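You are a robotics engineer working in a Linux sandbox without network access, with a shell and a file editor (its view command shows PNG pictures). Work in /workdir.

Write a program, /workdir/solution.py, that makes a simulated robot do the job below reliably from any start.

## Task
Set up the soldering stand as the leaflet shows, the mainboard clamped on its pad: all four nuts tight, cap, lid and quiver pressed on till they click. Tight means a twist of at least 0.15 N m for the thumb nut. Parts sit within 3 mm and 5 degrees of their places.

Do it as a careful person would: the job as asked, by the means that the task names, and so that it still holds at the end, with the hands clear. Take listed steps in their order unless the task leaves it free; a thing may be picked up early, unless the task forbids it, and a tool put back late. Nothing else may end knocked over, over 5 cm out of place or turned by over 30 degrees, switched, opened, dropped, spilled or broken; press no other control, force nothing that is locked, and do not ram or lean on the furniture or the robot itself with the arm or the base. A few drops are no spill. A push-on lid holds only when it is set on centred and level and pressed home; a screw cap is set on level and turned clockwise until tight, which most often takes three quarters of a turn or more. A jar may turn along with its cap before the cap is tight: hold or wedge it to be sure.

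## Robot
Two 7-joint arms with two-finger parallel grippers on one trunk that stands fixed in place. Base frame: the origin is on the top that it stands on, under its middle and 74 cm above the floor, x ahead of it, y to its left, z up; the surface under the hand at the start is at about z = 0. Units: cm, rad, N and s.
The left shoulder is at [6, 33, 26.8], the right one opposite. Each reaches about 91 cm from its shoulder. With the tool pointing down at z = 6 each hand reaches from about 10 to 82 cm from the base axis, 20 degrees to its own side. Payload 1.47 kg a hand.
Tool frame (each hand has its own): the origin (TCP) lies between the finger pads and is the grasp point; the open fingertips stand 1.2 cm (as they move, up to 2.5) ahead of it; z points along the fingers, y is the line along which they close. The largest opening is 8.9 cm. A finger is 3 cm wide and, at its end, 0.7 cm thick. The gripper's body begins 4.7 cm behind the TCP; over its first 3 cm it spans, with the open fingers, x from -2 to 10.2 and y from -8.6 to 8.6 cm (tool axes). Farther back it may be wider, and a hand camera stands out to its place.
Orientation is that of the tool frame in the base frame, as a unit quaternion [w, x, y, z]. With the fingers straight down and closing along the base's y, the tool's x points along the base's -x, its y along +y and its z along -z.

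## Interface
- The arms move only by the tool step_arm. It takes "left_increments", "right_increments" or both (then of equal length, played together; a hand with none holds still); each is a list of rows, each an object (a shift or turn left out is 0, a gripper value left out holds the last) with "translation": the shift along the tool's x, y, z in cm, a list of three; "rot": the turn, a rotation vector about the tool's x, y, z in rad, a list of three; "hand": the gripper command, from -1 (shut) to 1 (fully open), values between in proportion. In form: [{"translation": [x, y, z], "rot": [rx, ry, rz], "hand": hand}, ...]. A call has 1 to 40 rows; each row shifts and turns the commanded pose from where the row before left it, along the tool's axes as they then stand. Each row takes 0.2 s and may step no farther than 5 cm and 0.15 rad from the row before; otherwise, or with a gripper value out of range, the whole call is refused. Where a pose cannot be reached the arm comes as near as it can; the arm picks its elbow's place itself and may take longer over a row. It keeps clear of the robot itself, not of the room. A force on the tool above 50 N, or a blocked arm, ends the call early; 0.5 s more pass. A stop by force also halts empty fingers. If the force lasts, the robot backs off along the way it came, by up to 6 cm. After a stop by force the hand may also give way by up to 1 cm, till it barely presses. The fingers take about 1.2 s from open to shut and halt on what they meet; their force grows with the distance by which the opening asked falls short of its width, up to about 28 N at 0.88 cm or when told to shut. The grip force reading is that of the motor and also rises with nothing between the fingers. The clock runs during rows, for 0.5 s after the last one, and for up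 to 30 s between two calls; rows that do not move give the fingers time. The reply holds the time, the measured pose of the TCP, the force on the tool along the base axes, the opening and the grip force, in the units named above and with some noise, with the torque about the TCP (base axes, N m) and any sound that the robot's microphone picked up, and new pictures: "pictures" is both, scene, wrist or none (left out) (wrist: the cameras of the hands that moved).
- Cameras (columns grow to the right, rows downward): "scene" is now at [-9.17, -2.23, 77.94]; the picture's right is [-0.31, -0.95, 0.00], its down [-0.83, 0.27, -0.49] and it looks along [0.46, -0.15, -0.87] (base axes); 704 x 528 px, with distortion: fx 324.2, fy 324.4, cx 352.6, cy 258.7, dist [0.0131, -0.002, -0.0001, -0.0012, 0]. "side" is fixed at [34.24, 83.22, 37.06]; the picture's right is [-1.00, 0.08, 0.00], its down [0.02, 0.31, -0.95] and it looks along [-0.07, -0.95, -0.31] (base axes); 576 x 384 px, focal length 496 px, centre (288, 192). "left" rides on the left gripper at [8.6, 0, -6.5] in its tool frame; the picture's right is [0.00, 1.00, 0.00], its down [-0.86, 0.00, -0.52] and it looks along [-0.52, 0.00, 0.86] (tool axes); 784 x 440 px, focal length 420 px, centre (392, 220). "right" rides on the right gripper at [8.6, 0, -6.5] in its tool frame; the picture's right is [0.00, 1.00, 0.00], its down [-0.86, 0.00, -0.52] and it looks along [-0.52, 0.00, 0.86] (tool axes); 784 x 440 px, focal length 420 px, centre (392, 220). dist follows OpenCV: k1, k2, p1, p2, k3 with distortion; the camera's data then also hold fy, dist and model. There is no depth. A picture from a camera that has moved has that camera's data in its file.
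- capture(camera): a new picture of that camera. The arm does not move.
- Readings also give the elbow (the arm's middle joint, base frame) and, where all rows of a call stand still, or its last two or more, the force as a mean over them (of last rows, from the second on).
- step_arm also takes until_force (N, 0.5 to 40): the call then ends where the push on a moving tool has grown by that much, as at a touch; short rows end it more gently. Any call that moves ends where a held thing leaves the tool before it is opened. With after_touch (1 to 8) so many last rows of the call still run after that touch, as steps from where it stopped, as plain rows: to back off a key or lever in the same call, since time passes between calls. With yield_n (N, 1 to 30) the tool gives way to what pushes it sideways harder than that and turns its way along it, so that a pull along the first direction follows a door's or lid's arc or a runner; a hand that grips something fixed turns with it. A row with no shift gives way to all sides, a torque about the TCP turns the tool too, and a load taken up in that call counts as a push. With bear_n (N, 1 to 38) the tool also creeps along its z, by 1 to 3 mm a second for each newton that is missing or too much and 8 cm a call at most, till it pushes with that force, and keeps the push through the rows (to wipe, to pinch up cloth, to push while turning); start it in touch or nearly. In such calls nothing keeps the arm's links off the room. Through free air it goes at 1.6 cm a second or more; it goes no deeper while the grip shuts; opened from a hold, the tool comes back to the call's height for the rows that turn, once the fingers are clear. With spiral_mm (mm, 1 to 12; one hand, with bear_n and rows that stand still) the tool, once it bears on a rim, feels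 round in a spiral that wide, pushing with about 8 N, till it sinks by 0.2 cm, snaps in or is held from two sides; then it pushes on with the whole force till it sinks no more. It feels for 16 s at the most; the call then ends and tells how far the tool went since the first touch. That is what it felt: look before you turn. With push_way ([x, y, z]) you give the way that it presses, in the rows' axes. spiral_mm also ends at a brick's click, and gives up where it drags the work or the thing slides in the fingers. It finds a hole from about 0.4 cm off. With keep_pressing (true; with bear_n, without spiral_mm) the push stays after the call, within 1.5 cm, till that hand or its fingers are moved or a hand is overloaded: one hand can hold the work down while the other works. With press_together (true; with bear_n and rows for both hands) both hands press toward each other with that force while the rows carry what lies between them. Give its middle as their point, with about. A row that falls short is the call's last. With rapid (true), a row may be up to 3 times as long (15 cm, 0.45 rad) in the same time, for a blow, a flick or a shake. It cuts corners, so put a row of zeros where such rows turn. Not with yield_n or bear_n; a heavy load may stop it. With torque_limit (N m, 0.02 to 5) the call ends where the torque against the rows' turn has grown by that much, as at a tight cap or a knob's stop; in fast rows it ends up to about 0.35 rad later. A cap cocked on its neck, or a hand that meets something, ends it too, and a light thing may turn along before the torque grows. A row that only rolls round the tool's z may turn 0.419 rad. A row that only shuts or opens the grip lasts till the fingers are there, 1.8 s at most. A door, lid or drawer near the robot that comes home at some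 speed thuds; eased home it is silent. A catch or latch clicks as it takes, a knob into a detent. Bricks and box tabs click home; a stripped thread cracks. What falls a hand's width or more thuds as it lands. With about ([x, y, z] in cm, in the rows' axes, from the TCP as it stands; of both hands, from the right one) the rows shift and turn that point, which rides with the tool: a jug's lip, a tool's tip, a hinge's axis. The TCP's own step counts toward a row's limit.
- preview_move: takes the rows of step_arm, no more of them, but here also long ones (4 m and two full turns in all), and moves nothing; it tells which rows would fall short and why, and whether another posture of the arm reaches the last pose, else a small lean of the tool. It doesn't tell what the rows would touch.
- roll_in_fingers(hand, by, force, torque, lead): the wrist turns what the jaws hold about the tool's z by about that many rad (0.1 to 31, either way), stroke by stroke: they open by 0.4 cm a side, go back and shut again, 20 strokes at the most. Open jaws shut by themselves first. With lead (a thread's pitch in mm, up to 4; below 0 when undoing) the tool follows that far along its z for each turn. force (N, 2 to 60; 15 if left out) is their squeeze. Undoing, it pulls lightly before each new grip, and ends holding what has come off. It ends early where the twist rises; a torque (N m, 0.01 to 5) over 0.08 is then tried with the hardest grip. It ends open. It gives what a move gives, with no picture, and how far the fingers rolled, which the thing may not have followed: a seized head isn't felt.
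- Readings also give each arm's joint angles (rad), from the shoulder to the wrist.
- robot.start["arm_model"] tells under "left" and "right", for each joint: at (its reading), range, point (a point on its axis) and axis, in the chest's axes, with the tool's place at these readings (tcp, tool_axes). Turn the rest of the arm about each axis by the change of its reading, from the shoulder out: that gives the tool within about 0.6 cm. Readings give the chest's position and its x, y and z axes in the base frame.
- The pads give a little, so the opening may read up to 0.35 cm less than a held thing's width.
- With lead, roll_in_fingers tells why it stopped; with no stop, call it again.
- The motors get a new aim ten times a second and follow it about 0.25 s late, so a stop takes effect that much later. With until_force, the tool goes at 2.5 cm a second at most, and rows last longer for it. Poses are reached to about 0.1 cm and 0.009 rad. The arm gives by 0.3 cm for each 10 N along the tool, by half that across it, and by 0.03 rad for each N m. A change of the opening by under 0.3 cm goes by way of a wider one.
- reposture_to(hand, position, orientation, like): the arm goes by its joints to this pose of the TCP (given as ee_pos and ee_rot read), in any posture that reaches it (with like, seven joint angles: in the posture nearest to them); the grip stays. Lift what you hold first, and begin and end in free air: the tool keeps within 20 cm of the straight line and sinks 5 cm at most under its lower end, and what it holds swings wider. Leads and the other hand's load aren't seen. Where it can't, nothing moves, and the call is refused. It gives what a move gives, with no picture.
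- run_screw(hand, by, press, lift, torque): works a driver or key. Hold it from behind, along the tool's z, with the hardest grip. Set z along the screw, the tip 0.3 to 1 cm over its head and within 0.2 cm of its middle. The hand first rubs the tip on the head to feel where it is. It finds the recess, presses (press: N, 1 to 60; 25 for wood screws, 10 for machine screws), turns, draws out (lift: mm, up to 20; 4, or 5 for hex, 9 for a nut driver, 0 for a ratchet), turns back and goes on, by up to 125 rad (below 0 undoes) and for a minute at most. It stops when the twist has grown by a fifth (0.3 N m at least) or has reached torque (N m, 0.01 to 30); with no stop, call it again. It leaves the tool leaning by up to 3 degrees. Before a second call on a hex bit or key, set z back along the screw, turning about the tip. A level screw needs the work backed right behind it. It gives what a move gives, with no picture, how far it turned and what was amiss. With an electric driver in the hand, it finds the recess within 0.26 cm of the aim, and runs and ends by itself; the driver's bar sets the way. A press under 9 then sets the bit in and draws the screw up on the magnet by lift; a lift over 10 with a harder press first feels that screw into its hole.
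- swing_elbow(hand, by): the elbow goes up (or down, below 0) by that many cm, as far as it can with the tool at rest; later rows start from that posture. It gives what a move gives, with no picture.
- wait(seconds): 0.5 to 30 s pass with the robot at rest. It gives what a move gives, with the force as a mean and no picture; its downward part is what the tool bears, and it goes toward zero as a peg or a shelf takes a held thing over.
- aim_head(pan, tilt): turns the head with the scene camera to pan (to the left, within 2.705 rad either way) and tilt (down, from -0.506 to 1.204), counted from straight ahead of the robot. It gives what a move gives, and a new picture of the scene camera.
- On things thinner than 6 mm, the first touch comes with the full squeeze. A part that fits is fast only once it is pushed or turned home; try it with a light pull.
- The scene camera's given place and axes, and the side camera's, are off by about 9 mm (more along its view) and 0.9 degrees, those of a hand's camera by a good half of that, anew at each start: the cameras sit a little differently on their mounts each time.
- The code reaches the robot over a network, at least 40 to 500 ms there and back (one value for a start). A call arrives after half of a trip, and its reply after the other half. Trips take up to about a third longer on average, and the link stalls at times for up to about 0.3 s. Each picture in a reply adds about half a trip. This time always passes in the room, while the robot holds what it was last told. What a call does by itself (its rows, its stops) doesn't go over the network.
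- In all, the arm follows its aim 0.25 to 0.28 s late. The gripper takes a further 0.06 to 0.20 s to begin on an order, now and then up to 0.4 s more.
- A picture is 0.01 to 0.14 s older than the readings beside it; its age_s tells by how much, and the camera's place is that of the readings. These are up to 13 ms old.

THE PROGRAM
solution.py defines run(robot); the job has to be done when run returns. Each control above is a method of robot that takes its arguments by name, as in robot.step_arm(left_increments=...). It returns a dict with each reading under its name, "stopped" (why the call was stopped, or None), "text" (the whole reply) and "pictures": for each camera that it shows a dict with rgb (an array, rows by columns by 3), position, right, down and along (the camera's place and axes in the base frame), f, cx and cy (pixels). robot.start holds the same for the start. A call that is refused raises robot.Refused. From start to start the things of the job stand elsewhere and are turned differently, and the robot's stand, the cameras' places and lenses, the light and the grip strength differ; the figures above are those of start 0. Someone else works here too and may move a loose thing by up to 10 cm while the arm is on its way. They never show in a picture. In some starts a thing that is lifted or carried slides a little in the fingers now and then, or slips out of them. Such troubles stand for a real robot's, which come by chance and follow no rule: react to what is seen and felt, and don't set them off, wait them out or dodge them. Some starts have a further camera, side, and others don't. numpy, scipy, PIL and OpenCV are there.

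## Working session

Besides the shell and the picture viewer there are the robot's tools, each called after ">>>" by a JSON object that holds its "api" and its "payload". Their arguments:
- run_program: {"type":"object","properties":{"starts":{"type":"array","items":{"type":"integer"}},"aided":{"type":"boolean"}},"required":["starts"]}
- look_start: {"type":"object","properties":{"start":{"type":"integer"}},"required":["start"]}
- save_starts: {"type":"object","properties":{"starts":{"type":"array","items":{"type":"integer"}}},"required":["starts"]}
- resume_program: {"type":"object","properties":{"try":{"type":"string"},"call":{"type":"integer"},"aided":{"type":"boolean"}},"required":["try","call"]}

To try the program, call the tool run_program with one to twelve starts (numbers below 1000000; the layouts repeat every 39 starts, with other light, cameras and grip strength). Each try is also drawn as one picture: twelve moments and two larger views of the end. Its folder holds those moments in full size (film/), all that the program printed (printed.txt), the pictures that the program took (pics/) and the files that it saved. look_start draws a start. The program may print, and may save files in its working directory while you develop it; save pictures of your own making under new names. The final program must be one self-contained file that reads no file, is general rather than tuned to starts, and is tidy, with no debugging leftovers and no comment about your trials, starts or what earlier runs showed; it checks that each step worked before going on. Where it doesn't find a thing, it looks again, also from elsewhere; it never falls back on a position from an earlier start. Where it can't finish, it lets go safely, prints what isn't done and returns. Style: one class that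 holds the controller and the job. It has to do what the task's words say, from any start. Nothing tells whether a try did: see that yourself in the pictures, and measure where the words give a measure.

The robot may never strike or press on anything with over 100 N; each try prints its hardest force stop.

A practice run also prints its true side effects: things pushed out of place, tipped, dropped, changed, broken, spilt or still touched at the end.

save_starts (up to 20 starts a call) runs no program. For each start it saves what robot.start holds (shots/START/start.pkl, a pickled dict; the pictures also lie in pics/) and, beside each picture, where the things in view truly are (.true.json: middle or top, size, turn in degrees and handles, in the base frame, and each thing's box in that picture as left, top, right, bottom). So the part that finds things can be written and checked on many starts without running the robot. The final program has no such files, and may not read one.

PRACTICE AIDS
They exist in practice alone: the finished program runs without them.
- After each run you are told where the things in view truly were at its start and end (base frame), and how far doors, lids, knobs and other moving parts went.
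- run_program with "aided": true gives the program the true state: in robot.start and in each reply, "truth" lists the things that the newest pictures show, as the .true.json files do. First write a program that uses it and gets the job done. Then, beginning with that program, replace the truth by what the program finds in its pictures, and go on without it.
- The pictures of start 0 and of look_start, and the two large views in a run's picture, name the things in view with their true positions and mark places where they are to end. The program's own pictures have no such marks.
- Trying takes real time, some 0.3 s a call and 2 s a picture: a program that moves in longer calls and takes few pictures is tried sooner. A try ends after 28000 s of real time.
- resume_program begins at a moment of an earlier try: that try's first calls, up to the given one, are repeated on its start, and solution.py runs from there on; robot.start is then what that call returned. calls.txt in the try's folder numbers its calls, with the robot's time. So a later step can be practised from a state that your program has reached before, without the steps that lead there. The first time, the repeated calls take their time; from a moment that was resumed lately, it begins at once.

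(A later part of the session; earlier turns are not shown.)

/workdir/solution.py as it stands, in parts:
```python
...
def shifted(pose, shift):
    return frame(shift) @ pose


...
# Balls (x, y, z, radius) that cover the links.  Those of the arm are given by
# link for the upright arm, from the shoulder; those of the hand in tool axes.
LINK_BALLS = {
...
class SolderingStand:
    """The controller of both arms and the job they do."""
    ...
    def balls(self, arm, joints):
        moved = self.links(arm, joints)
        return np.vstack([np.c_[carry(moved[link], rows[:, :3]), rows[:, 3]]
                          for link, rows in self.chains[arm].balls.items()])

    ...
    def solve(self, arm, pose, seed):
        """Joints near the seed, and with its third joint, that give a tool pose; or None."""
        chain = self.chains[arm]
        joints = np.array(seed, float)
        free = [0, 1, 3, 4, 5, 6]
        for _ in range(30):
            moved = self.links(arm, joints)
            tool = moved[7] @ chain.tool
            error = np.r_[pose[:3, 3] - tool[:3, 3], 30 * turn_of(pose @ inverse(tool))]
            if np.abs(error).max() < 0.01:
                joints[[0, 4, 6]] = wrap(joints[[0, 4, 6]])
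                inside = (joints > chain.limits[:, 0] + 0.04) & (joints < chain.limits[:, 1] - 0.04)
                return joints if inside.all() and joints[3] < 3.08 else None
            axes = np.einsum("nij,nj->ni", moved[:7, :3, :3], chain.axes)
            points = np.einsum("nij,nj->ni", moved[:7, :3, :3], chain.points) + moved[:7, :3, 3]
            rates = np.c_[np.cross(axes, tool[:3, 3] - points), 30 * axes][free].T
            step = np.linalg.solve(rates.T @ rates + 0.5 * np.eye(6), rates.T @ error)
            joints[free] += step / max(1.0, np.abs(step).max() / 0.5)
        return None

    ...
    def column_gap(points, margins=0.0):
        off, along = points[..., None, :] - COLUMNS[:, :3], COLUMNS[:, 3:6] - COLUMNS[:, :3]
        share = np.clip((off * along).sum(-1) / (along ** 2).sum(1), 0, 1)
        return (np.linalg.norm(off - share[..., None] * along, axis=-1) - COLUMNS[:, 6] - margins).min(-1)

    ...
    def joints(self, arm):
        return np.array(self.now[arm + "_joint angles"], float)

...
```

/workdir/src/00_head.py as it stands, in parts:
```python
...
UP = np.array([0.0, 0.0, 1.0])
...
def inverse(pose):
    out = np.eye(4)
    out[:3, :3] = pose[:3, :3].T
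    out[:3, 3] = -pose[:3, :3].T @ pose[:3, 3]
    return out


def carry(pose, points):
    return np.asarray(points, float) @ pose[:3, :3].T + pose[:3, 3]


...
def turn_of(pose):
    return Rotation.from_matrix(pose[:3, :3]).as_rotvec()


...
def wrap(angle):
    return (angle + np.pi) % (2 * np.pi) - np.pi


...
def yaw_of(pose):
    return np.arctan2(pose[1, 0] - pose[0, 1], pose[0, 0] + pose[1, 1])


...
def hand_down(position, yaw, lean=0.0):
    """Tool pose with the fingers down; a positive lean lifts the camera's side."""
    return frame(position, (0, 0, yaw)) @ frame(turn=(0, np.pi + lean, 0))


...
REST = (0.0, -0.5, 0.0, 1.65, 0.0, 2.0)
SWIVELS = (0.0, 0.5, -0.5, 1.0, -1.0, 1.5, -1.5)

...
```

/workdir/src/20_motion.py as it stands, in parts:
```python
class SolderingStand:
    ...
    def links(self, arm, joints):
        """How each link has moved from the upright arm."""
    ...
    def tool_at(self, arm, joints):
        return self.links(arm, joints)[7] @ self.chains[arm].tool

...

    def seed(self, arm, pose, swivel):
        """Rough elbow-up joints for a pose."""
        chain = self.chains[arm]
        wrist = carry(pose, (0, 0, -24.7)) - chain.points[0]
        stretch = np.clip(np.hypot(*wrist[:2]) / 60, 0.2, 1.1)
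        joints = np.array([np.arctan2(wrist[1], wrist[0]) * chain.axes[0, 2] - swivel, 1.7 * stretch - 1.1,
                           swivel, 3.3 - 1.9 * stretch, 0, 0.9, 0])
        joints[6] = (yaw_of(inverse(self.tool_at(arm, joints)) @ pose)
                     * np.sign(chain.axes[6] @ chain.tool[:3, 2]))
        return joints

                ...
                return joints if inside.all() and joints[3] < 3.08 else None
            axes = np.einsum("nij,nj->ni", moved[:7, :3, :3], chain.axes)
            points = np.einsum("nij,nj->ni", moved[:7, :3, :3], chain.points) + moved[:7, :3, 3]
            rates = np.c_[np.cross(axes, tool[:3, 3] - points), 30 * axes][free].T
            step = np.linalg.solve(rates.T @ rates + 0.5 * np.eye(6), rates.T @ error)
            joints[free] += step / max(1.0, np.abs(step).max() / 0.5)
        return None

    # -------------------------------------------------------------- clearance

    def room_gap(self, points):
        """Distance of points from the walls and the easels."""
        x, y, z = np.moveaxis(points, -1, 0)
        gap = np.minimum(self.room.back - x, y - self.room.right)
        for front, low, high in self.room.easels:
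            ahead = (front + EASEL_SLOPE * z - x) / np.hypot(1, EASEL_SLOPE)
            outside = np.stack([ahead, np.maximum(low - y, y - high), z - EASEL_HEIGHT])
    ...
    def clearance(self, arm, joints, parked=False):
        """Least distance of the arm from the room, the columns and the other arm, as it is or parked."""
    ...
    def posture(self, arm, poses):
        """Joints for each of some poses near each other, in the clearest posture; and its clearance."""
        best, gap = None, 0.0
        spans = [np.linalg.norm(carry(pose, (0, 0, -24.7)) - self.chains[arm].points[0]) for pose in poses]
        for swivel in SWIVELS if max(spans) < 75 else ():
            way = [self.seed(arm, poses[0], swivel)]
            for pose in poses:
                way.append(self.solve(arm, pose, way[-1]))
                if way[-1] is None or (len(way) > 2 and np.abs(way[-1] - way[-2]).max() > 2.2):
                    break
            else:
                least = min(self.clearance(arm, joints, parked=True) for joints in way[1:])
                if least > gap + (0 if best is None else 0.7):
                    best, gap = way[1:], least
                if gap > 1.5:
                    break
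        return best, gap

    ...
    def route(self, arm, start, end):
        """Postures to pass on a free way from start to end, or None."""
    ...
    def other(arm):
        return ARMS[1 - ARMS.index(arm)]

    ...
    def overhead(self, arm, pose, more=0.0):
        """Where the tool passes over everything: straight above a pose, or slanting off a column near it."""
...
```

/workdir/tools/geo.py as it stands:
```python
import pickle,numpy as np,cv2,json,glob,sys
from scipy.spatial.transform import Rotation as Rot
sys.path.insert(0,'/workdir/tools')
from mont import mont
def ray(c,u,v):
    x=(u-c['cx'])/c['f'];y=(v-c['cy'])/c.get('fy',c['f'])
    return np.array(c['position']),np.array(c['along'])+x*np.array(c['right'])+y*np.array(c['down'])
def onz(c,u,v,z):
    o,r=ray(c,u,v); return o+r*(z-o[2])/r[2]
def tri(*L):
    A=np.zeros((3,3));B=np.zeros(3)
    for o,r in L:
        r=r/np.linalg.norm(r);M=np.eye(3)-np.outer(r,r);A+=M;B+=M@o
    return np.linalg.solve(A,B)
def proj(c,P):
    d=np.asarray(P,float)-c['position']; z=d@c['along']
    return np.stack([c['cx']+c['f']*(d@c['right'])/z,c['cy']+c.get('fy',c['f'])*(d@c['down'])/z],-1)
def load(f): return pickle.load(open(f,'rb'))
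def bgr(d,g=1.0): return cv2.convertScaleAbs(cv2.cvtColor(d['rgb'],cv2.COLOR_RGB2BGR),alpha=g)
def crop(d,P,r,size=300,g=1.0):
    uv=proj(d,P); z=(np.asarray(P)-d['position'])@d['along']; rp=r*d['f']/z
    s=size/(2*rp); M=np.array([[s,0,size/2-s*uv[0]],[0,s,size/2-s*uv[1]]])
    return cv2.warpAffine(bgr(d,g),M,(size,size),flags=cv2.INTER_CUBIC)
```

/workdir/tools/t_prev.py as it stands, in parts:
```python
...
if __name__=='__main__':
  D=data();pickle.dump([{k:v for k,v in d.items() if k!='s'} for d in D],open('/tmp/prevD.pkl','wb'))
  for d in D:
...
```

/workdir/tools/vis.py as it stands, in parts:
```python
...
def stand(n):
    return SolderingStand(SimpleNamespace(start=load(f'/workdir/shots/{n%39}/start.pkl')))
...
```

```bash
cd /workdir/tools; cat > /tmp/a.py <<'E'
from vis import *
import pickle
s=stand(4);print(s.chains['right'].limits)
src=open('/workdir/solution.py').read()
import solution,inspect,textwrap
code=textwrap.dedent(inspect.getsource(SolderingStand.solve)).replace(' and joints[3] < 3.08','')
ns=dict(vars(solution));exec(code,ns);SolderingStand.solve=ns['solve']
D=pickle.load(open('/tmp/prevD.pkl','rb'))
for d in D:
    if d['c'][1]!=-33 or d['d']!=0 or d['k']<2 or d['yaw']>3.2: continue
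    q=d['q']
    for a in np.linspace(0,1,12):
        q2=s.solve('right',shifted(d['p1'],-d['u']*d['dist']*a),q)
        if q2 is None: break
        q=q2
    b=s.balls('right',q);G=np.array([[s.column_gap(x[:3],np.where(np.arange(6)==c,0,-99))-x[3] for x in b[2:]] for c in (2,3)])
    print(f"y{np.degrees(d['yaw']):4.0f} z{d['z']:4.1f} l{d['lean']:5.2f} R{np.linalg.norm(d['p'][:2,3]-d['c'][:2]):5.1f}",'ok' if q2 is not None else 'IK',q[[1,3,4,5]].round(2),'foot',G[0].min().round(1),G[0].argmin()+2,'shoulder',G[1][[3,4,5,6]].round(1),G[1][7:].min().round(1),d['why'][-14:])
E
PYTHONPATH=. python3 /tmp/a.py
```

```text
Traceback (most recent call last):
  File "/tmp/a.py", line 1, in <module>
    from vis import *
  File "/workdir/tools/vis.py", line 2, in <module>
    from geo import load,mont,glob,json
  File "/workdir/tools/geo.py", line 1, in <module>
    import pickle,numpy as np,cv2,json,glob,sys
ModuleNotFoundError: No module named 'cv2'
```

```bash
cd /workdir/tools; echo $PYTHONPATH; cp /tmp/a.py t_a.py; python3 t_a.py
```

```text
[[-3.05  3.05]
 [-2.02  2.06]
 [-3.05  3.05]
 [-0.05  3.16]
 [-3.05  3.05]
 [-1.66  3.11]
 [-3.05  3.05]]
y   0 z 2.5 l 0.00 R 20.9 IK [-0.4   3.11  0.48  0.42] foot 3.5 6 shoulder [ 0.6 -0.3  8.8 10.2] 9.6 e robot's body
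y   0 z 2.5 l 0.45 R 15.6 IK [-0.78  2.82  0.4   1.07] foot 9.8 15 shoulder [ 8.4  8.4 16.1 14.7] 7.4 e robot's body
y   0 z13.0 l 0.00 R 17.1 ok [-1.28  3.1   0.5   1.32] foot 0.8 15 shoulder [1.  0.1 7.  5.4] -0.6 e robot's body
y   0 z13.0 l-0.35 R 26.0 IK [-0.78  2.82  0.4   1.07] foot 9.8 15 shoulder [ 8.4  8.4 16.1 14.7] 7.4 e robot's body
y   0 z13.0 l 0.45 R 13.3 IK [-0.78  2.82  0.4   1.07] foot 9.8 15 shoulder [ 8.4  8.4 16.1 14.7] 7.4 e robot's body
y  45 z 2.5 l 0.00 R 19.4 IK [-0.35  3.11  0.02  0.38] foot 3.6 6 shoulder [ 0.7 -0.2  9.4 10.8] 12.1 e robot's body
y  45 z 2.5 l-0.35 R 21.9 IK [-0.32  3.12  1.27  0.25] foot 3.3 6 shoulder [ 0.6 -0.3  5.8  8.7] 11.0  the shoulder)
y  45 z 2.5 l 0.45 R 12.2 IK [-0.36  3.08 -0.27  0.83] foot 2.9 15 shoulder [1.4 0.6 9.2 8.4] 5.7 e robot's body
y  45 z13.0 l 0.00 R 12.1 IK [-1.09  3.09  0.03  1.14] foot 6.0 15 shoulder [1.1 0.2 8.1 6.7] 4.3 e robot's body
y  45 z13.0 l-0.35 R 19.0 IK [-0.92  3.1   0.44  0.81] foot 6.9 6 shoulder [ 0.9 -0.1  8.6  9.1] 9.9  the shoulder)
y  45 z13.0 l 0.45 R 12.0 ok [-0.87  3.   -0.17  1.43] foot 2.0 15 shoulder [3.7 3.1 9.3 6.2] -0.6 e robot's body
y  90 z 2.5 l 0.00 R 17.8 IK [-0.35  3.12  0.01  0.38] foot 3.5 6 shoulder [ 0.6 -0.3  9.3 10.7] 12.0 e robot's body
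y  90 z 2.5 l-0.35 R 16.9 IK [-0.35  3.09  0.67  0.58] foot 4.3 6 shoulder [1.2 0.4 8.8 9.7] 10.9 e robot's body
y  90 z 2.5 l 0.45 R 16.7 IK [-0.36  3.11 -0.7   0.68] foot 3.9 6 shoulder [ 0.8 -0.   8.2  8.7] 9.8 e robot's body
y  90 z13.0 l 0.00 R 15.6 IK [-1.16  3.11  0.02  1.19] foot 3.5 11 shoulder [ 0.5 -0.4  7.3  5.8] 2.4 e robot's body
y  90 z13.0 l-0.35 R 15.4 ok [-1.14  3.11  0.33  1.35] foot 1.6 11 shoulder [ 0.6 -0.3  6.6  4.6] 0.9 e robot's body
y  90 z13.0 l 0.45 R 15.1 ok [-1.05  3.09 -0.37  1.37] foot 1.5 11 shoulder [1.2 0.3 7.  5. ] 0.9 e robot's body
y 135 z 2.5 l 0.00 R 17.8 IK [-0.35  3.12  0.01  0.38] foot 3.5 6 shoulder [ 0.6 -0.3  9.3 10.7] 12.0 e robot's body
y 135 z 2.5 l-0.35 R 13.1 IK [-0.39  3.1   0.29  0.75] foot 4.4 6 shoulder [1.1 0.2 9.1 8.8] 9.2 e robot's body
y 135 z 2.5 l 0.45 R 22.3 IK [-0.32  3.11 -1.49  0.32] foot 3.5 6 shoulder [ 0.7 -0.1  4.8  8. ] 10.5  the shoulder)
y 135 z13.0 l 0.00 R 12.0 IK [-1.09  3.09  0.01  1.14] foot 6.9 11 shoulder [1.1 0.2 8.  6.6] 5.5 e robot's body
y 135 z13.0 l-0.35 R 12.0 ok [-1.03  3.05  0.16  1.44] foot 3.1 17 shoulder [2.3 1.5 7.8 4.8] 2.1 e robot's body
y 135 z13.0 l 0.45 R 17.8 IK [-0.87  3.11 -0.57  0.74] foot 6.6 6 shoulder [ 0.8 -0.1  8.5  9.4] 10.6  the shoulder)
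y 180 z 2.5 l 0.00 R 17.8 IK [-0.35  3.12 -0.    0.38] foot 3.5 6 shoulder [ 0.6 -0.3  9.3 10.7] 12.0 e robot's body
y 180 z 2.5 l-0.35 R  9.9 IK [-0.38  3.08 -0.    0.79] foot 4.9 6 shoulder [1.5 0.7 9.6 8.9] 9.1 e robot's body
y 180 z 2.5 l 0.45 R 22.9 IK [-0.69  2.83 -0.    1.  ] foot 14.9 6 shoulder [ 8.   8.  16.2 14.7] 14.3 e robot's body
y 180 z13.0 l 0.00 R 12.8 IK [-1.15  3.11 -0.    1.18] foot 7.5 6 shoulder [ 0.6 -0.3  7.4  5.9] 5.8 e robot's body
y 180 z13.0 l-0.35 R  8.5 ok [-1.17  3.09 -0.    1.58] foot 2.4 10 shoulder [1.3 0.4 6.  2.6] 0.6 e robot's body
y 180 z13.0 l 0.45 R 26.0 IK [-0.69  2.83 -0.    1.  ] foot 14.9 6 shoulder [ 8.   8.  16.2 14.7] 14.3  the shoulder)
```

```bash
cd /workdir; cat > /tmp/ed.py <<'E'
def sub(f,a,b):
    f='/workdir/src/'+f
    t=open(f).read();assert t.count(a)==1,(f,a,t.count(a));open(f,'w').write(t.replace(a,b))
def between(f,a,b,new):
    f='/workdir/src/'+f
    t=open(f).read();assert t.count(a)==1,(f,a,t.count(a));i=t.index(a);j=t.index(b,i+len(a)) if b else len(t);open(f,'w').write(t[:i]+new+t[j:])
E
cp /tmp/ed.py tools/ed.py; cd tools; python3 - <<'E'
from ed import *
sub('00_head.py','SWIVELS = (0.0, 0.5, -0.5, 1.0, -1.0, 1.5, -1.5)','''# Families of postures: the joint that is held, and its angle.  Those that twist the forearm reach near the shoulder.
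SWIVELS = [(2, angle) for angle in (0.0, 0.5, -0.5, 1.0, -1.0)]
TWISTS = [(4, angle) for angle in (1.0, -1.0, 1.7, -1.7)]''')
between('20_motion.py','    def seed(self','    # -------------------------------------------------------------- clearance','''    def seed(self, arm, pose, held, angle):
        """Rough elbow-up joints for a pose, with one joint at an angle."""
        chain = self.chains[arm]
        wrist = carry(pose, (0, 0, -24.7)) - chain.points[0]
        stretch = np.clip(np.hypot(*wrist[:2]) / 60, 0.2, 1.1)
        joints = np.array([np.arctan2(wrist[1], wrist[0]) * chain.axes[0, 2] - angle * (held == 2),
                           1.7 * stretch - 1.1, 0, 3.3 - 1.9 * stretch, 0, 0.9, 0])
        joints[held] = angle
        joints[6] = (yaw_of(inverse(self.tool_at(arm, joints)) @ pose)
                     * np.sign(chain.axes[6] @ chain.tool[:3, 2]))
        return joints

    def solve(self, arm, pose, seed, held):
        """Joints near the seed, one of them held as it is, that give a tool pose; or None."""
        chain = self.chains[arm]
        joints = np.array(seed, float)
        free = np.arange(7) != held
        for _ in range(20):
            moved = self.links(arm, joints)
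            tool = moved[7] @ chain.tool
            error = np.r_[pose[:3, 3] - tool[:3, 3], 30 * turn_of(pose @ inverse(tool))]
            if np.abs(error).max() < 0.01:
                joints[::2] = wrap(joints[::2])
                inside = (joints > chain.limits[:, 0] + 0.05) & (joints < chain.limits[:, 1] - 0.05)
                return joints if inside.all() else None
            axes = np.einsum("nij,nj->ni", moved[:7, :3, :3], chain.axes)
            points = np.einsum("nij,nj->ni", moved[:7, :3, :3], chain.points) + moved[:7, :3, 3]
            rates = np.c_[np.cross(axes, tool[:3, 3] - points), 30 * axes][free].T
            step = np.linalg.solve(rates.T @ rates + 0.5 * np.eye(6), rates.T @ error)
            joints[free] += step / max(1.0, np.abs(step).max() / 0.5)
        return None

''')
sub('20_motion.py','''        for swivel in SWIVELS if max(spans) < 75 else ():
            way = [self.seed(arm, poses[0], swivel)]
            for pose in poses:
                way.append(self.solve(arm, pose, way[-1]))
''','''        for held, angle in SWIVELS * int(max(spans) < 75) + TWISTS * int(min(spans) < 24):
            way = [self.seed(arm, poses[0], held, angle)]
            for pose in poses:
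                way.append(self.solve(arm, pose, way[-1], held))
''')
E
cd ..; ./mk.sh ex4.py; cd tools; cat > t_a.py <<'E'
from vis import *
s=stand(4);arm='right'
for R in (17,18,19,20,21,22):
  for yaw in (0,90,135,180,225):
    p=hand_down((6+R,-33,5.),np.radians(yaw));o=[]
    for held,a in SWIVELS[:1]+TWISTS:
        q0=s.solve(arm,s.overhead(arm,p),s.seed(arm,s.overhead(arm,p),held,a),held)
        q=None if q0 is None else s.solve(arm,p,q0,held)
        o.append('-' if q0 is None else 'x' if q is None else f'{s.clearance(arm,q,True):.1f}'+(f'{q[:6].round(1)}' if a in(1.,1.7) else ''))
    print(R,yaw,*o)
E
python3 t_a.py
```

```text
17 0 - x x - -
17 90 x x x - -
17 135 x x x - -
17 180 x x x - -
17 225 x x x - -
18 0 - x x - -
18 90 x x x - -
18 135 x x x - -
18 180 x x x - -
18 225 x x x - -
19 0 - x x - -
19 90 x x x - -
19 135 x x x - -
19 180 x x x - -
19 225 x x x - -
20 0 - x x - -
20 90 x x x - -
20 135 x x x - -
20 180 x x x - -
20 225 x x x - -
21 0 - 1.8[-0.7 -0.9  1.   3.1  1.   0.9] 1.8 - -
21 90 x 1.8[-0.7 -0.9  1.   3.1  1.   0.9] 1.8 - -
21 135 x 1.8[-0.7 -0.9  1.   3.1  1.   0.9] 1.8 - -
21 180 x 1.8[-0.7 -0.9  1.   3.1  1.   0.9] 1.8 - -
21 225 x 1.8[-0.7 -0.9  1.   3.1  1.   0.9] 1.8 - -
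22 0 - 2.9[-0.8 -0.8  1.1  3.   1.   0.9] 2.9 - -
22 90 x 2.9[-0.8 -0.8  1.1  3.   1.   0.9] 2.9 - -
22 135 x 2.9[-0.8 -0.8  1.1  3.   1.   0.9] 2.9 - -
22 180 x 2.9[-0.8 -0.8  1.1  3.   1.   0.9] 2.9 - -
22 225 x 2.9[-0.8 -0.8  1.1  3.   1.   0.9] 2.9 - -
```

```bash
cd /workdir/tools; cat > t_a.py <<'E'
from vis import *
s=stand(4);arm='right';rng=np.random.default_rng(0);L=s.chains[arm].limits
for R,z in ((18,2.5),(18,5.5),(18,10),(21,14)):
    p=hand_down((6+R,-33,z),np.pi/2);o=[]
    for k in range(600):
        q=s.solve(arm,p,rng.uniform(*L.T),rng.choice([2,4]))
        if q is not None and s.balls(arm,q)[2,2]>30: o.append(np.r_[q[:6],s.clearance(arm,q,True)])
    o=np.array(sorted(o,key=lambda q:q[4]));o=o[o[:,4]>=0] if len(o) else o;print(R,z,len(o));print(o[::max(1,len(o)//12)].round(1))
E
python3 t_a.py
```

```text
18 2.5 21
[[-1.4  1.   1.7  2.9  1.8 -1.   1.4]
 [ 1.8 -0.8 -1.4  2.9  1.9 -0.9  1.4]
 [-1.4  0.8  1.7  2.9  1.9 -0.8  1.4]
 [-1.4  0.6  1.7  2.9  2.  -0.7  1.4]
 [ 1.7 -0.6 -1.4  2.9  2.1 -0.6  1.4]
 [-1.4  0.5  1.8  2.9  2.2 -0.6  1.4]
 [ 1.7 -0.4 -1.4  2.9  2.3 -0.5  1.4]
 [-1.5  0.4  1.7  2.8  2.4 -0.5  1.4]
 [ 1.7 -0.3 -1.4  2.8  2.5 -0.5  1.4]
 [ 1.7 -0.2 -1.5  2.8  2.6 -0.4  1.4]
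 [ 1.7 -0.2 -1.5  2.8  2.6 -0.4  1.4]
 [ 1.7 -0.2 -1.5  2.8  2.7 -0.4  1.4]
 [ 1.7 -0.2 -1.5  2.8  2.7 -0.4  1.4]
 [-1.5  0.2  1.6  2.8  2.7 -0.4  1.4]
 [ 1.7 -0.1 -1.6  2.8  2.8 -0.4  1.4]
 [ 1.7 -0.1 -1.6  2.8  2.8 -0.4  1.4]
 [-1.5  0.1  1.6  2.8  2.8 -0.4  1.4]
 [ 1.7 -0.1 -1.6  2.8  2.8 -0.4  1.4]
 [ 1.7 -0.1 -1.6  2.8  2.9 -0.4  1.4]
 [ 1.8 -0.1 -1.7  2.8  3.  -0.4  1.4]
 [ 1.8 -0.1 -1.7  2.7  3.  -0.4  1.4]]
18 5.5 27
[[ 1.8 -1.4 -1.4  3.   1.8 -1.5  1.4]
 [ 1.7 -1.  -1.3  2.9  1.9 -1.1  1.4]
 [ 1.7 -1.  -1.3  2.9  2.  -1.1  1.4]
 [ 1.7 -0.8 -1.3  2.9  2.1 -0.9  1.4]
 [ 1.6 -0.6 -1.2  2.9  2.2 -0.7  1.4]
 [ 1.4 -0.4 -1.2  2.8  2.4 -0.6  1.4]
 [-1.8  0.4  2.   2.8  2.5 -0.6  1.4]
 [-1.9  0.3  2.1  2.8  2.7 -0.5  1.4]
 [-2.   0.2  2.2  2.8  2.8 -0.5  1.4]
 [ 1.  -0.2 -0.9  2.8  2.9 -0.5  1.4]
 [ 1.  -0.2 -0.9  2.7  2.9 -0.5  1.4]
 [-2.2  0.2  2.3  2.7  2.9 -0.5  1.4]
 [-2.3  0.1  2.4  2.7  3.  -0.5  1.4]
 [ 0.7 -0.1 -0.6  2.7  3.  -0.5  1.4]]
18 10 39
[[-0.7 -1.4  0.9  3.1  0.9  1.4  0.9]
 [-0.8 -1.5  1.   3.1  1.   1.5 -1.4]
 [ 1.8 -1.5 -1.2  2.9  2.  -1.5  1.4]
 [-1.6  1.   2.   2.8  2.2 -1.1  1.4]
 [ 1.5 -0.9 -1.1  2.8  2.2 -1.1  1.4]
 [ 1.3 -0.6 -1.   2.8  2.5 -0.9  1.4]
 [-1.9  0.5  2.2  2.8  2.5 -0.8  1.4]
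 [ 1.2 -0.5 -0.9  2.8  2.6 -0.8  1.4]
 [ 1.  -0.4 -0.8  2.7  2.7 -0.7  1.4]
 [-2.2  0.4  2.4  2.7  2.8 -0.7  1.4]
 [ 0.8 -0.3 -0.6  2.7  2.9 -0.7  1.4]
 [ 0.7 -0.3 -0.5  2.7  2.9 -0.7  1.4]
 [-2.5  0.3  2.7  2.7  2.9 -0.7  1.4]]
21 14 55
[[-0.  -0.9  0.   3.   0.   1.1  3.8]
 [ 3.   0.9 -2.9  3.   0.2  1.1  3.9]
 [ 2.8  1.  -2.8  3.   0.3  1.1  4.1]
 [ 2.8  1.  -2.8  3.   0.4  1.1  4.2]
 [ 2.7  1.  -2.6  3.   0.5  1.2  4.4]
 [-0.6 -1.1  0.6  3.   0.6  1.2  4.4]
 [-0.7 -1.2  0.7  3.   0.7  1.3  1.8]
 [ 2.3  1.3 -2.3  2.9  0.8  1.4 -2.9]
 [-1.1 -1.5  1.   2.9  1.   1.7 -7.6]
 [ 1.4 -0.6 -1.   2.6  2.5 -1.   4.4]
 [ 1.2 -0.5 -0.9  2.6  2.6 -0.9  4.4]
 [-2.1  0.4  2.3  2.6  2.8 -0.9  4.4]
 [ 0.9 -0.3 -0.7  2.6  2.9 -0.8  4.4]
 [ 0.7 -0.3 -0.6  2.6  2.9 -0.8  4.4]]
```

```bash
cd /workdir/tools; python3 - <<'E'
from ed import *
between('00_head.py','# Families of postures','\n\n# Balls','''# Families of postures: the joint that is held, and the angles of the third and the fifth.
# Those with the forearm turned over reach near the shoulder.
SWIVELS = [(2, angle, 0.0) for angle in (0.0, 0.5, -0.5, 1.0, -1.0)]
FLIPS = [(4, -1.1, 2.6), (4, 1.1, -2.6)]''')
between('20_motion.py','    def seed(self','        joints[6] = (yaw','''    def seed(self, arm, pose, swivel, twist):
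        """Rough elbow-up joints for a pose."""
        chain = self.chains[arm]
        wrist = carry(pose, (0, 0, -24.7)) - chain.points[0]
        stretch = np.clip(np.hypot(*wrist[:2]) / 60, 0.2, 1.1)
        joints = np.array([np.arctan2(wrist[1], wrist[0]) * chain.axes[0, 2] - swivel, 1.7 * stretch - 1.1,
                           swivel, 3.3 - 1.9 * stretch, twist, -0.7 if twist else 0.9, 0])
''')
sub('20_motion.py','''        for held, angle in SWIVELS * int(max(spans) < 75) + TWISTS * int(min(spans) < 24):
            way = [self.seed(arm, poses[0], held, angle)]
''','''        for held, swivel, twist in SWIVELS * int(max(spans) < 75) + FLIPS * int(min(spans) < 24):
            way = [self.seed(arm, poses[0], swivel, twist)]
''')
E
cd ..; ./mk.sh ex4.py; cd tools; cat > t_a.py <<'E'
from vis import *
s=stand(4)
s.room=SimpleNamespace(back=74,right=-83,easels=[])
for arm,y in (('right',-33),('left',33)):
 for R in (14,16,17,18,20):
  for yaw in (0,90,180):
    p=hand_down((6+R,y,5.),np.radians(yaw));t=time.time();w,g=s.posture(arm,[s.overhead(arm,p),shifted(p,UP*3),p]);t=time.time()-t
    r=''
    if w is not None and R==18:
        s.now=dict(s.now);s.now[s.other(arm)+'_joint angles']=[*REST,0];r=s.route(arm,np.r_[REST,0],w[0]);r=None if r is None else len(r)
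    print(arm,R,yaw,round(g,1),None if w is None else w[-1].round(1),f'{t:.2f}s',r)
E
python3 t_a.py
```

```text
right 14 0 0.0 None 0.02s 
right 14 90 0.0 None 0.02s 
right 14 180 1.8 [ 1.1 -0.4 -0.8  2.9  2.6 -0.6 -2.4] 0.02s 
right 16 0 0.0 None 0.02s 
right 16 90 0.0 None 0.02s 
right 16 180 3.8 [ 1.2 -0.3 -1.   2.9  2.6 -0.5 -2.4] 0.01s 
right 17 0 0.0 None 0.02s 
right 17 90 0.4 [ 1.3 -0.3 -1.1  2.8  2.6 -0.5 -0.8] 0.02s 
right 17 180 4.7 [ 1.3 -0.3 -1.1  2.8  2.6 -0.5 -2.4] 0.01s 
right 18 0 0.0 None 0.02s 
right 18 90 1.4 [ 1.4 -0.3 -1.1  2.8  2.6 -0.5 -0.9] 0.02s 1
right 18 180 5.7 [ 1.4 -0.3 -1.1  2.8  2.6 -0.5 -2.4] 0.01s 1
right 20 0 1.0 [ 1.6 -0.3 -1.4  2.7  2.6 -0.6  0.7] 0.02s 
right 20 90 3.4 [ 1.6 -0.3 -1.4  2.7  2.6 -0.6 -0.9] 0.01s 
right 20 180 6.7 [ 1.6 -0.3 -1.4  2.7  2.6 -0.6 -2.5] 0.02s 
left 14 0 0.0 None 0.02s 
left 14 90 0.0 None 0.02s 
left 14 180 1.8 [ 1.1 -0.4 -0.8  2.9  2.6 -0.6 -2.4] 0.01s 
left 16 0 0.0 None 0.02s 
left 16 90 0.0 None 0.02s 
left 16 180 3.7 [ 1.2 -0.3 -1.   2.9  2.6 -0.5 -2.4] 0.01s 
left 17 0 0.0 None 0.02s 
left 17 90 0.4 [ 1.3 -0.3 -1.1  2.8  2.6 -0.5  2.3] 0.02s 
left 17 180 4.7 [ 1.3 -0.3 -1.1  2.8  2.6 -0.5 -2.4] 0.01s 
left 18 0 0.0 None 0.02s 
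left 18 90 1.4 [ 1.4 -0.3 -1.1  2.8  2.6 -0.5  2.3] 0.02s 1
left 18 180 5.7 [ 1.4 -0.3 -1.1  2.8  2.6 -0.5 -2.4] 0.02s 1
left 20 0 1.0 [ 1.6 -0.3 -1.4  2.7  2.6 -0.6  0.7] 0.02s 
left 20 90 3.4 [ 1.6 -0.3 -1.4  2.7  2.6 -0.6  2.3] 0.02s 
left 20 180 6.7 [ 1.6 -0.3 -1.4  2.7  2.6 -0.6 -2.5] 0.02s 
```

```bash
cd /workdir; grep -h -B4 -A3 roll_in runs/011_start2/log.txt | cut -c1-520 | head -24; ls runs/011_start2 | head -20; grep -n -i "roll" runs/011_start2/calls.txt | head -5
```

```text
#223 t459.6 step_arm r n3 line_up<fit_in<fill<run<<mod {} -> [24.29, -12.75, 6.41] F[0.3, 0.0, -0.2] w2.04 g27.8 | None | 
#224 t461.2 step_arm r n11 sink<fit_in<fill<run<<module {'until_force': 3.0} -> [24.34, -12.7, 6.18] F[-0.6, 0.2, 0.2] w2.04 g28.5 | row 3 (right hand): TOUCH | 
#225 t467.2 step_arm r n3 feel_in<fit_in<fill<run<<mod {'bear_n': 8.0, 'spiral_mm': 3.5} -> [24.32, -12.71, 6.11] F[0.3, -0.5, 0.0] w2.04 g27.8 | row 3 (right hand): it sank and bears again, or is held from two sides | the right tool went since the first touch: [-0.01, 0.01, -0.07]
#226 t468.2 step_arm r n1 look<fit_in<fill<run<<module {} -> [24.32, -12.71, 6.11] F[0.2, -0.7, -0.5] w2.04 g28.2 | None | 
#227 t487.6 roll_in_fingers r n0 fit_in<fill<run<<module><_ru {'by': 6.3, 'force': 15.0, 'torque': 0.2, 'lead': 1.0} -> [24.29, -12.78, 5.95] F[-0.9, -0.6, 0.1] w3.18 g0.0 | None | fingers rolled: 6.301 / strokes: 3
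#228 t488.8 step_arm r n1 look<fit_in<fill<run<<module {} -> [24.29, -12.78, 5.95] F[-0.3, 0.2, -0.2] w3.18 g0.1 | None | 
#229 t537.7 roll_in_fingers r n0 fit_in<fill<run<<module><_ru {'by': 12.6, 'force': 15.0, 'torque': 0.2, 'lead': 1.0} -> [24.32, -12.79, 5.78] F[0.0, 0.3, -0.4] w3.18 g0.1 | None | fingers rolled: 12.601 / strokes: 5
#230 t538.8 step_arm r n1 look<fit_in<fill<run<<module {} -> [24.32, -12.79, 5.78] F[0.1, -0.1, -0.7] w3.18 g0.0 | None | 
#231 t598.7 roll_in_fingers r n0 fit_in<fill<run<<module><_ru {'by': 31.0, 'force': 15.0, 'torque': 0.2, 'lead': 1.0} -> [24.34, -12.74, 5.47] F[0.4, 0.3, 0.4] w3.18 g0.1 | None | fingers rolled: 15.708 / strokes: 6
#232 t599.8 step_arm r n1 look<fit_in<fill<run<<module {} -> [24.34, -12.74, 5.47] F[-0.5, 0.3, 0.5] w3.18 g0.1 | None | 
#233 t632.9 roll_in_fingers r n0 fit_in<fill<run<<module><_ru {'by': 31.0, 'force': 15.0, 'torque': 0.2, 'lead': 1.0} -> [24.33, -12.72, 5.36] F[-1.0, 0.2, 0.2] w3.18 g0.1 | the twist at the wrist rose to the torque asked for | fingers rolled: 3.211 / strokes: 4 / stopped: the twist at the wrist rose to the torque asked for
#234 t634.0 step_arm r n1 look<fit_in<fill<run<<module {} -> [24.34, -12.72, 5.36] F[0.4, 0.0, 0.1] w3.18 g0.1 | None | 
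#235 t635.7 step_arm r n1 grip<let_go<fit_in<fill<run< {} -> [24.34, -12.72, 5.34] F[-0.5, 0.0, -0.1] w2.98 g0.1 | None | 
#236 t637.6 step_arm r n5 let_go<fit_in<fill<run<<modu {} -> [24.32, -12.67, 9.77] F[-0.3, 0.1, 0.5] w2.98 g0.1 | None | 
--
#256 t682.4 step_arm l n3 line_up<fit_in<fill<run<<mod {} -> [32.3, -12.91, 6.58] F[0.2, -0.3, 0.4] w2.04 g28.2 | None | 
#257 t684.2 step_arm l n11 sink<fit_in<fill<run<<module {'until_force': 3.0} -> [32.41, -12.84, 6.17] F[-0.2, 0.6, 0.6] w2.04 g27.7 | row 5 (left hand): TOUCH | 
#258 t690.9 step_arm l n3 feel_in<fit_in<fill<run<<mod {'bear_n': 8.0, 'spiral_mm': 3.5} -> [32.38, -12.8, 6.13] F[0.8, 0.0, 0.3] w2.04 g27.8 | row 3 (left hand): it sank and bears again, or is held from two sides | the left tool went since the first touch: [-0.03, 0.04, -0.04]
#259 t692.0 step_arm l n1 look<fit_in<fill<run<<module {} -> [32.38, -12.8, 6.13] F[0.1, -0.3, -0.4] w2.04 g28.0 | None | 
#260 t711.3 roll_in_fingers l n0 fit_in<fill<run<<module><_ru {'by': 6.3, 'force': 15.0, 'torque': 0.2, 'lead': 1.0} -> [32.31, -12.86, 5.99] F[0.5, 0.4, -0.2] w3.18 g0.1 | None | fingers rolled: 6.301 / strokes: 3
#261 t712.4 step_arm l n1 look<fit_in<fill<run<<module {} -> [32.31, -12.86, 5.99] F[-0.6, 0.7, 0.7] w3.18 g0.0 | None | 
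#262 t761.3 roll_in_fingers l n0 fit_in<fill<run<<module><_ru {'by': 12.6, 'force': 15.0, 'torque': 0.2, 'lead': 1.0} -> [32.4, -12.81, 5.84] F[-0.6, -0.1, -0.9] w3.18 g0.1 | None | fingers rolled: 12.601 / strokes: 5
#263 t762.3 step_arm l n1 look<fit_in<fill<run<<module {} -> [32.4, -12.81, 5.84] F[-0.7, 0.5, 0.1] w3.18 g0.1 | None | 
#264 t822.3 roll_in_fingers l n0 fit_in<fill<run<<module><_ru {'by': 31.0, 'force': 15.0, 'torque': 0.2, 'lead': 1.0} -> [32.31, -12.81, 5.67] F[0.1, 0.1, -0.1] w3.18 g0.0 | None | fingers rolled: 15.882 / strokes: 6
calls.txt
film
film.png
log.txt
looks.json
pics
printed.txt
solution.py
state10.pkl
state2.pkl
state3.pkl
state6.pkl
state8.pkl
state9.pkl
227:227 487.6 s roll_in_fingers
229:229 537.7 s roll_in_fingers
231:231 598.7 s roll_in_fingers
233:233 632.9 s roll_in_fingers
260:260 711.3 s roll_in_fingers
```

```bash
cd /workdir/tools; cat > t_a.py <<'E'
from vis import *
for n in range(39):
    T={}
    for f in glob.glob(f'/workdir/shots/{n}/pics/*.true.json'):
        j=json.load(open(f))
        for t in (j if isinstance(j,list) else j.get('things',[])): T[t['name'],tuple(t['centre'])]=t
    o=[(k[0].split()[-1],t['tilt'],np.round(t['centre']).astype(int).tolist()) for k,t in T.items() if t['tilt']>3 and 'iron' not in k[0]]
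    print(n,len(T),*o)
E
python3 t_a.py
```

```text
0 16
1 16 ('pot', 12, [23, -23, 2])
2 16 ('pad', 4, [15, 23, 1]) ('wiper', 9, [18, -35, 1])
3 16
4 16 ('pad', 4, [44, 12, 1])
5 16
6 16 ('pad', 10, [24, 16, 1]) ('wiper', 8, [16, -49, 1])
7 16
8 16 ('nut', 90, [49, -10, 1])
9 16
10 16 ('pad', 4, [15, 48, 1])
11 16 ('pad', 4, [22, 47, 1])
12 16
13 16 ('spacer', 90, [53, 24, 1])
14 16 ('pad', 6, [22, 33, 1])
15 16 ('nut', 45, [48, 46, 1])
16 16 ('pad', 5, [22, 34, 1]) ('tin', 9, [53, -33, 1]) ('pot', 8, [22, -26, 2])
17 16
18 16
19 16
20 16 ('pad', 4, [18, 3, 1])
21 16 ('pad', 5, [22, 45, 1])
22 16
23 16 ('tin', 9, [22, -21, 1])
24 16 ('pad', 5, [22, 44, 1])
25 16 ('reel', 9, [17, -28, 2]) ('nut', 90, [29, 11, 1])
26 16
27 16 ('spacer', 90, [45, 46, 1])
28 16 ('pad', 4, [38, 19, 1]) ('spacer', 90, [24, -5, 1]) ('spacer', 31, [40, -4, 1]) ('reel', 6, [29, -65, 2])
29 16 ('pot', 10, [41, -9, 2])
30 16
31 16 ('pad', 4, [20, 46, 1])
32 16 ('pad', 4, [21, 4, 1]) ('spacer', 37, [52, 3, 1]) ('spacer', 90, [32, -15, 1]) ('pot', 10, [17, -50, 2])
33 16 ('reel', 8, [51, -51, 2]) ('wiper', 6, [46, -28, 1])
34 16
35 16
36 16
37 16 ('reel', 8, [47, -17, 2]) ('tin', 9, [19, -18, 1]) ('wiper', 6, [24, -36, 1])
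38 16
```

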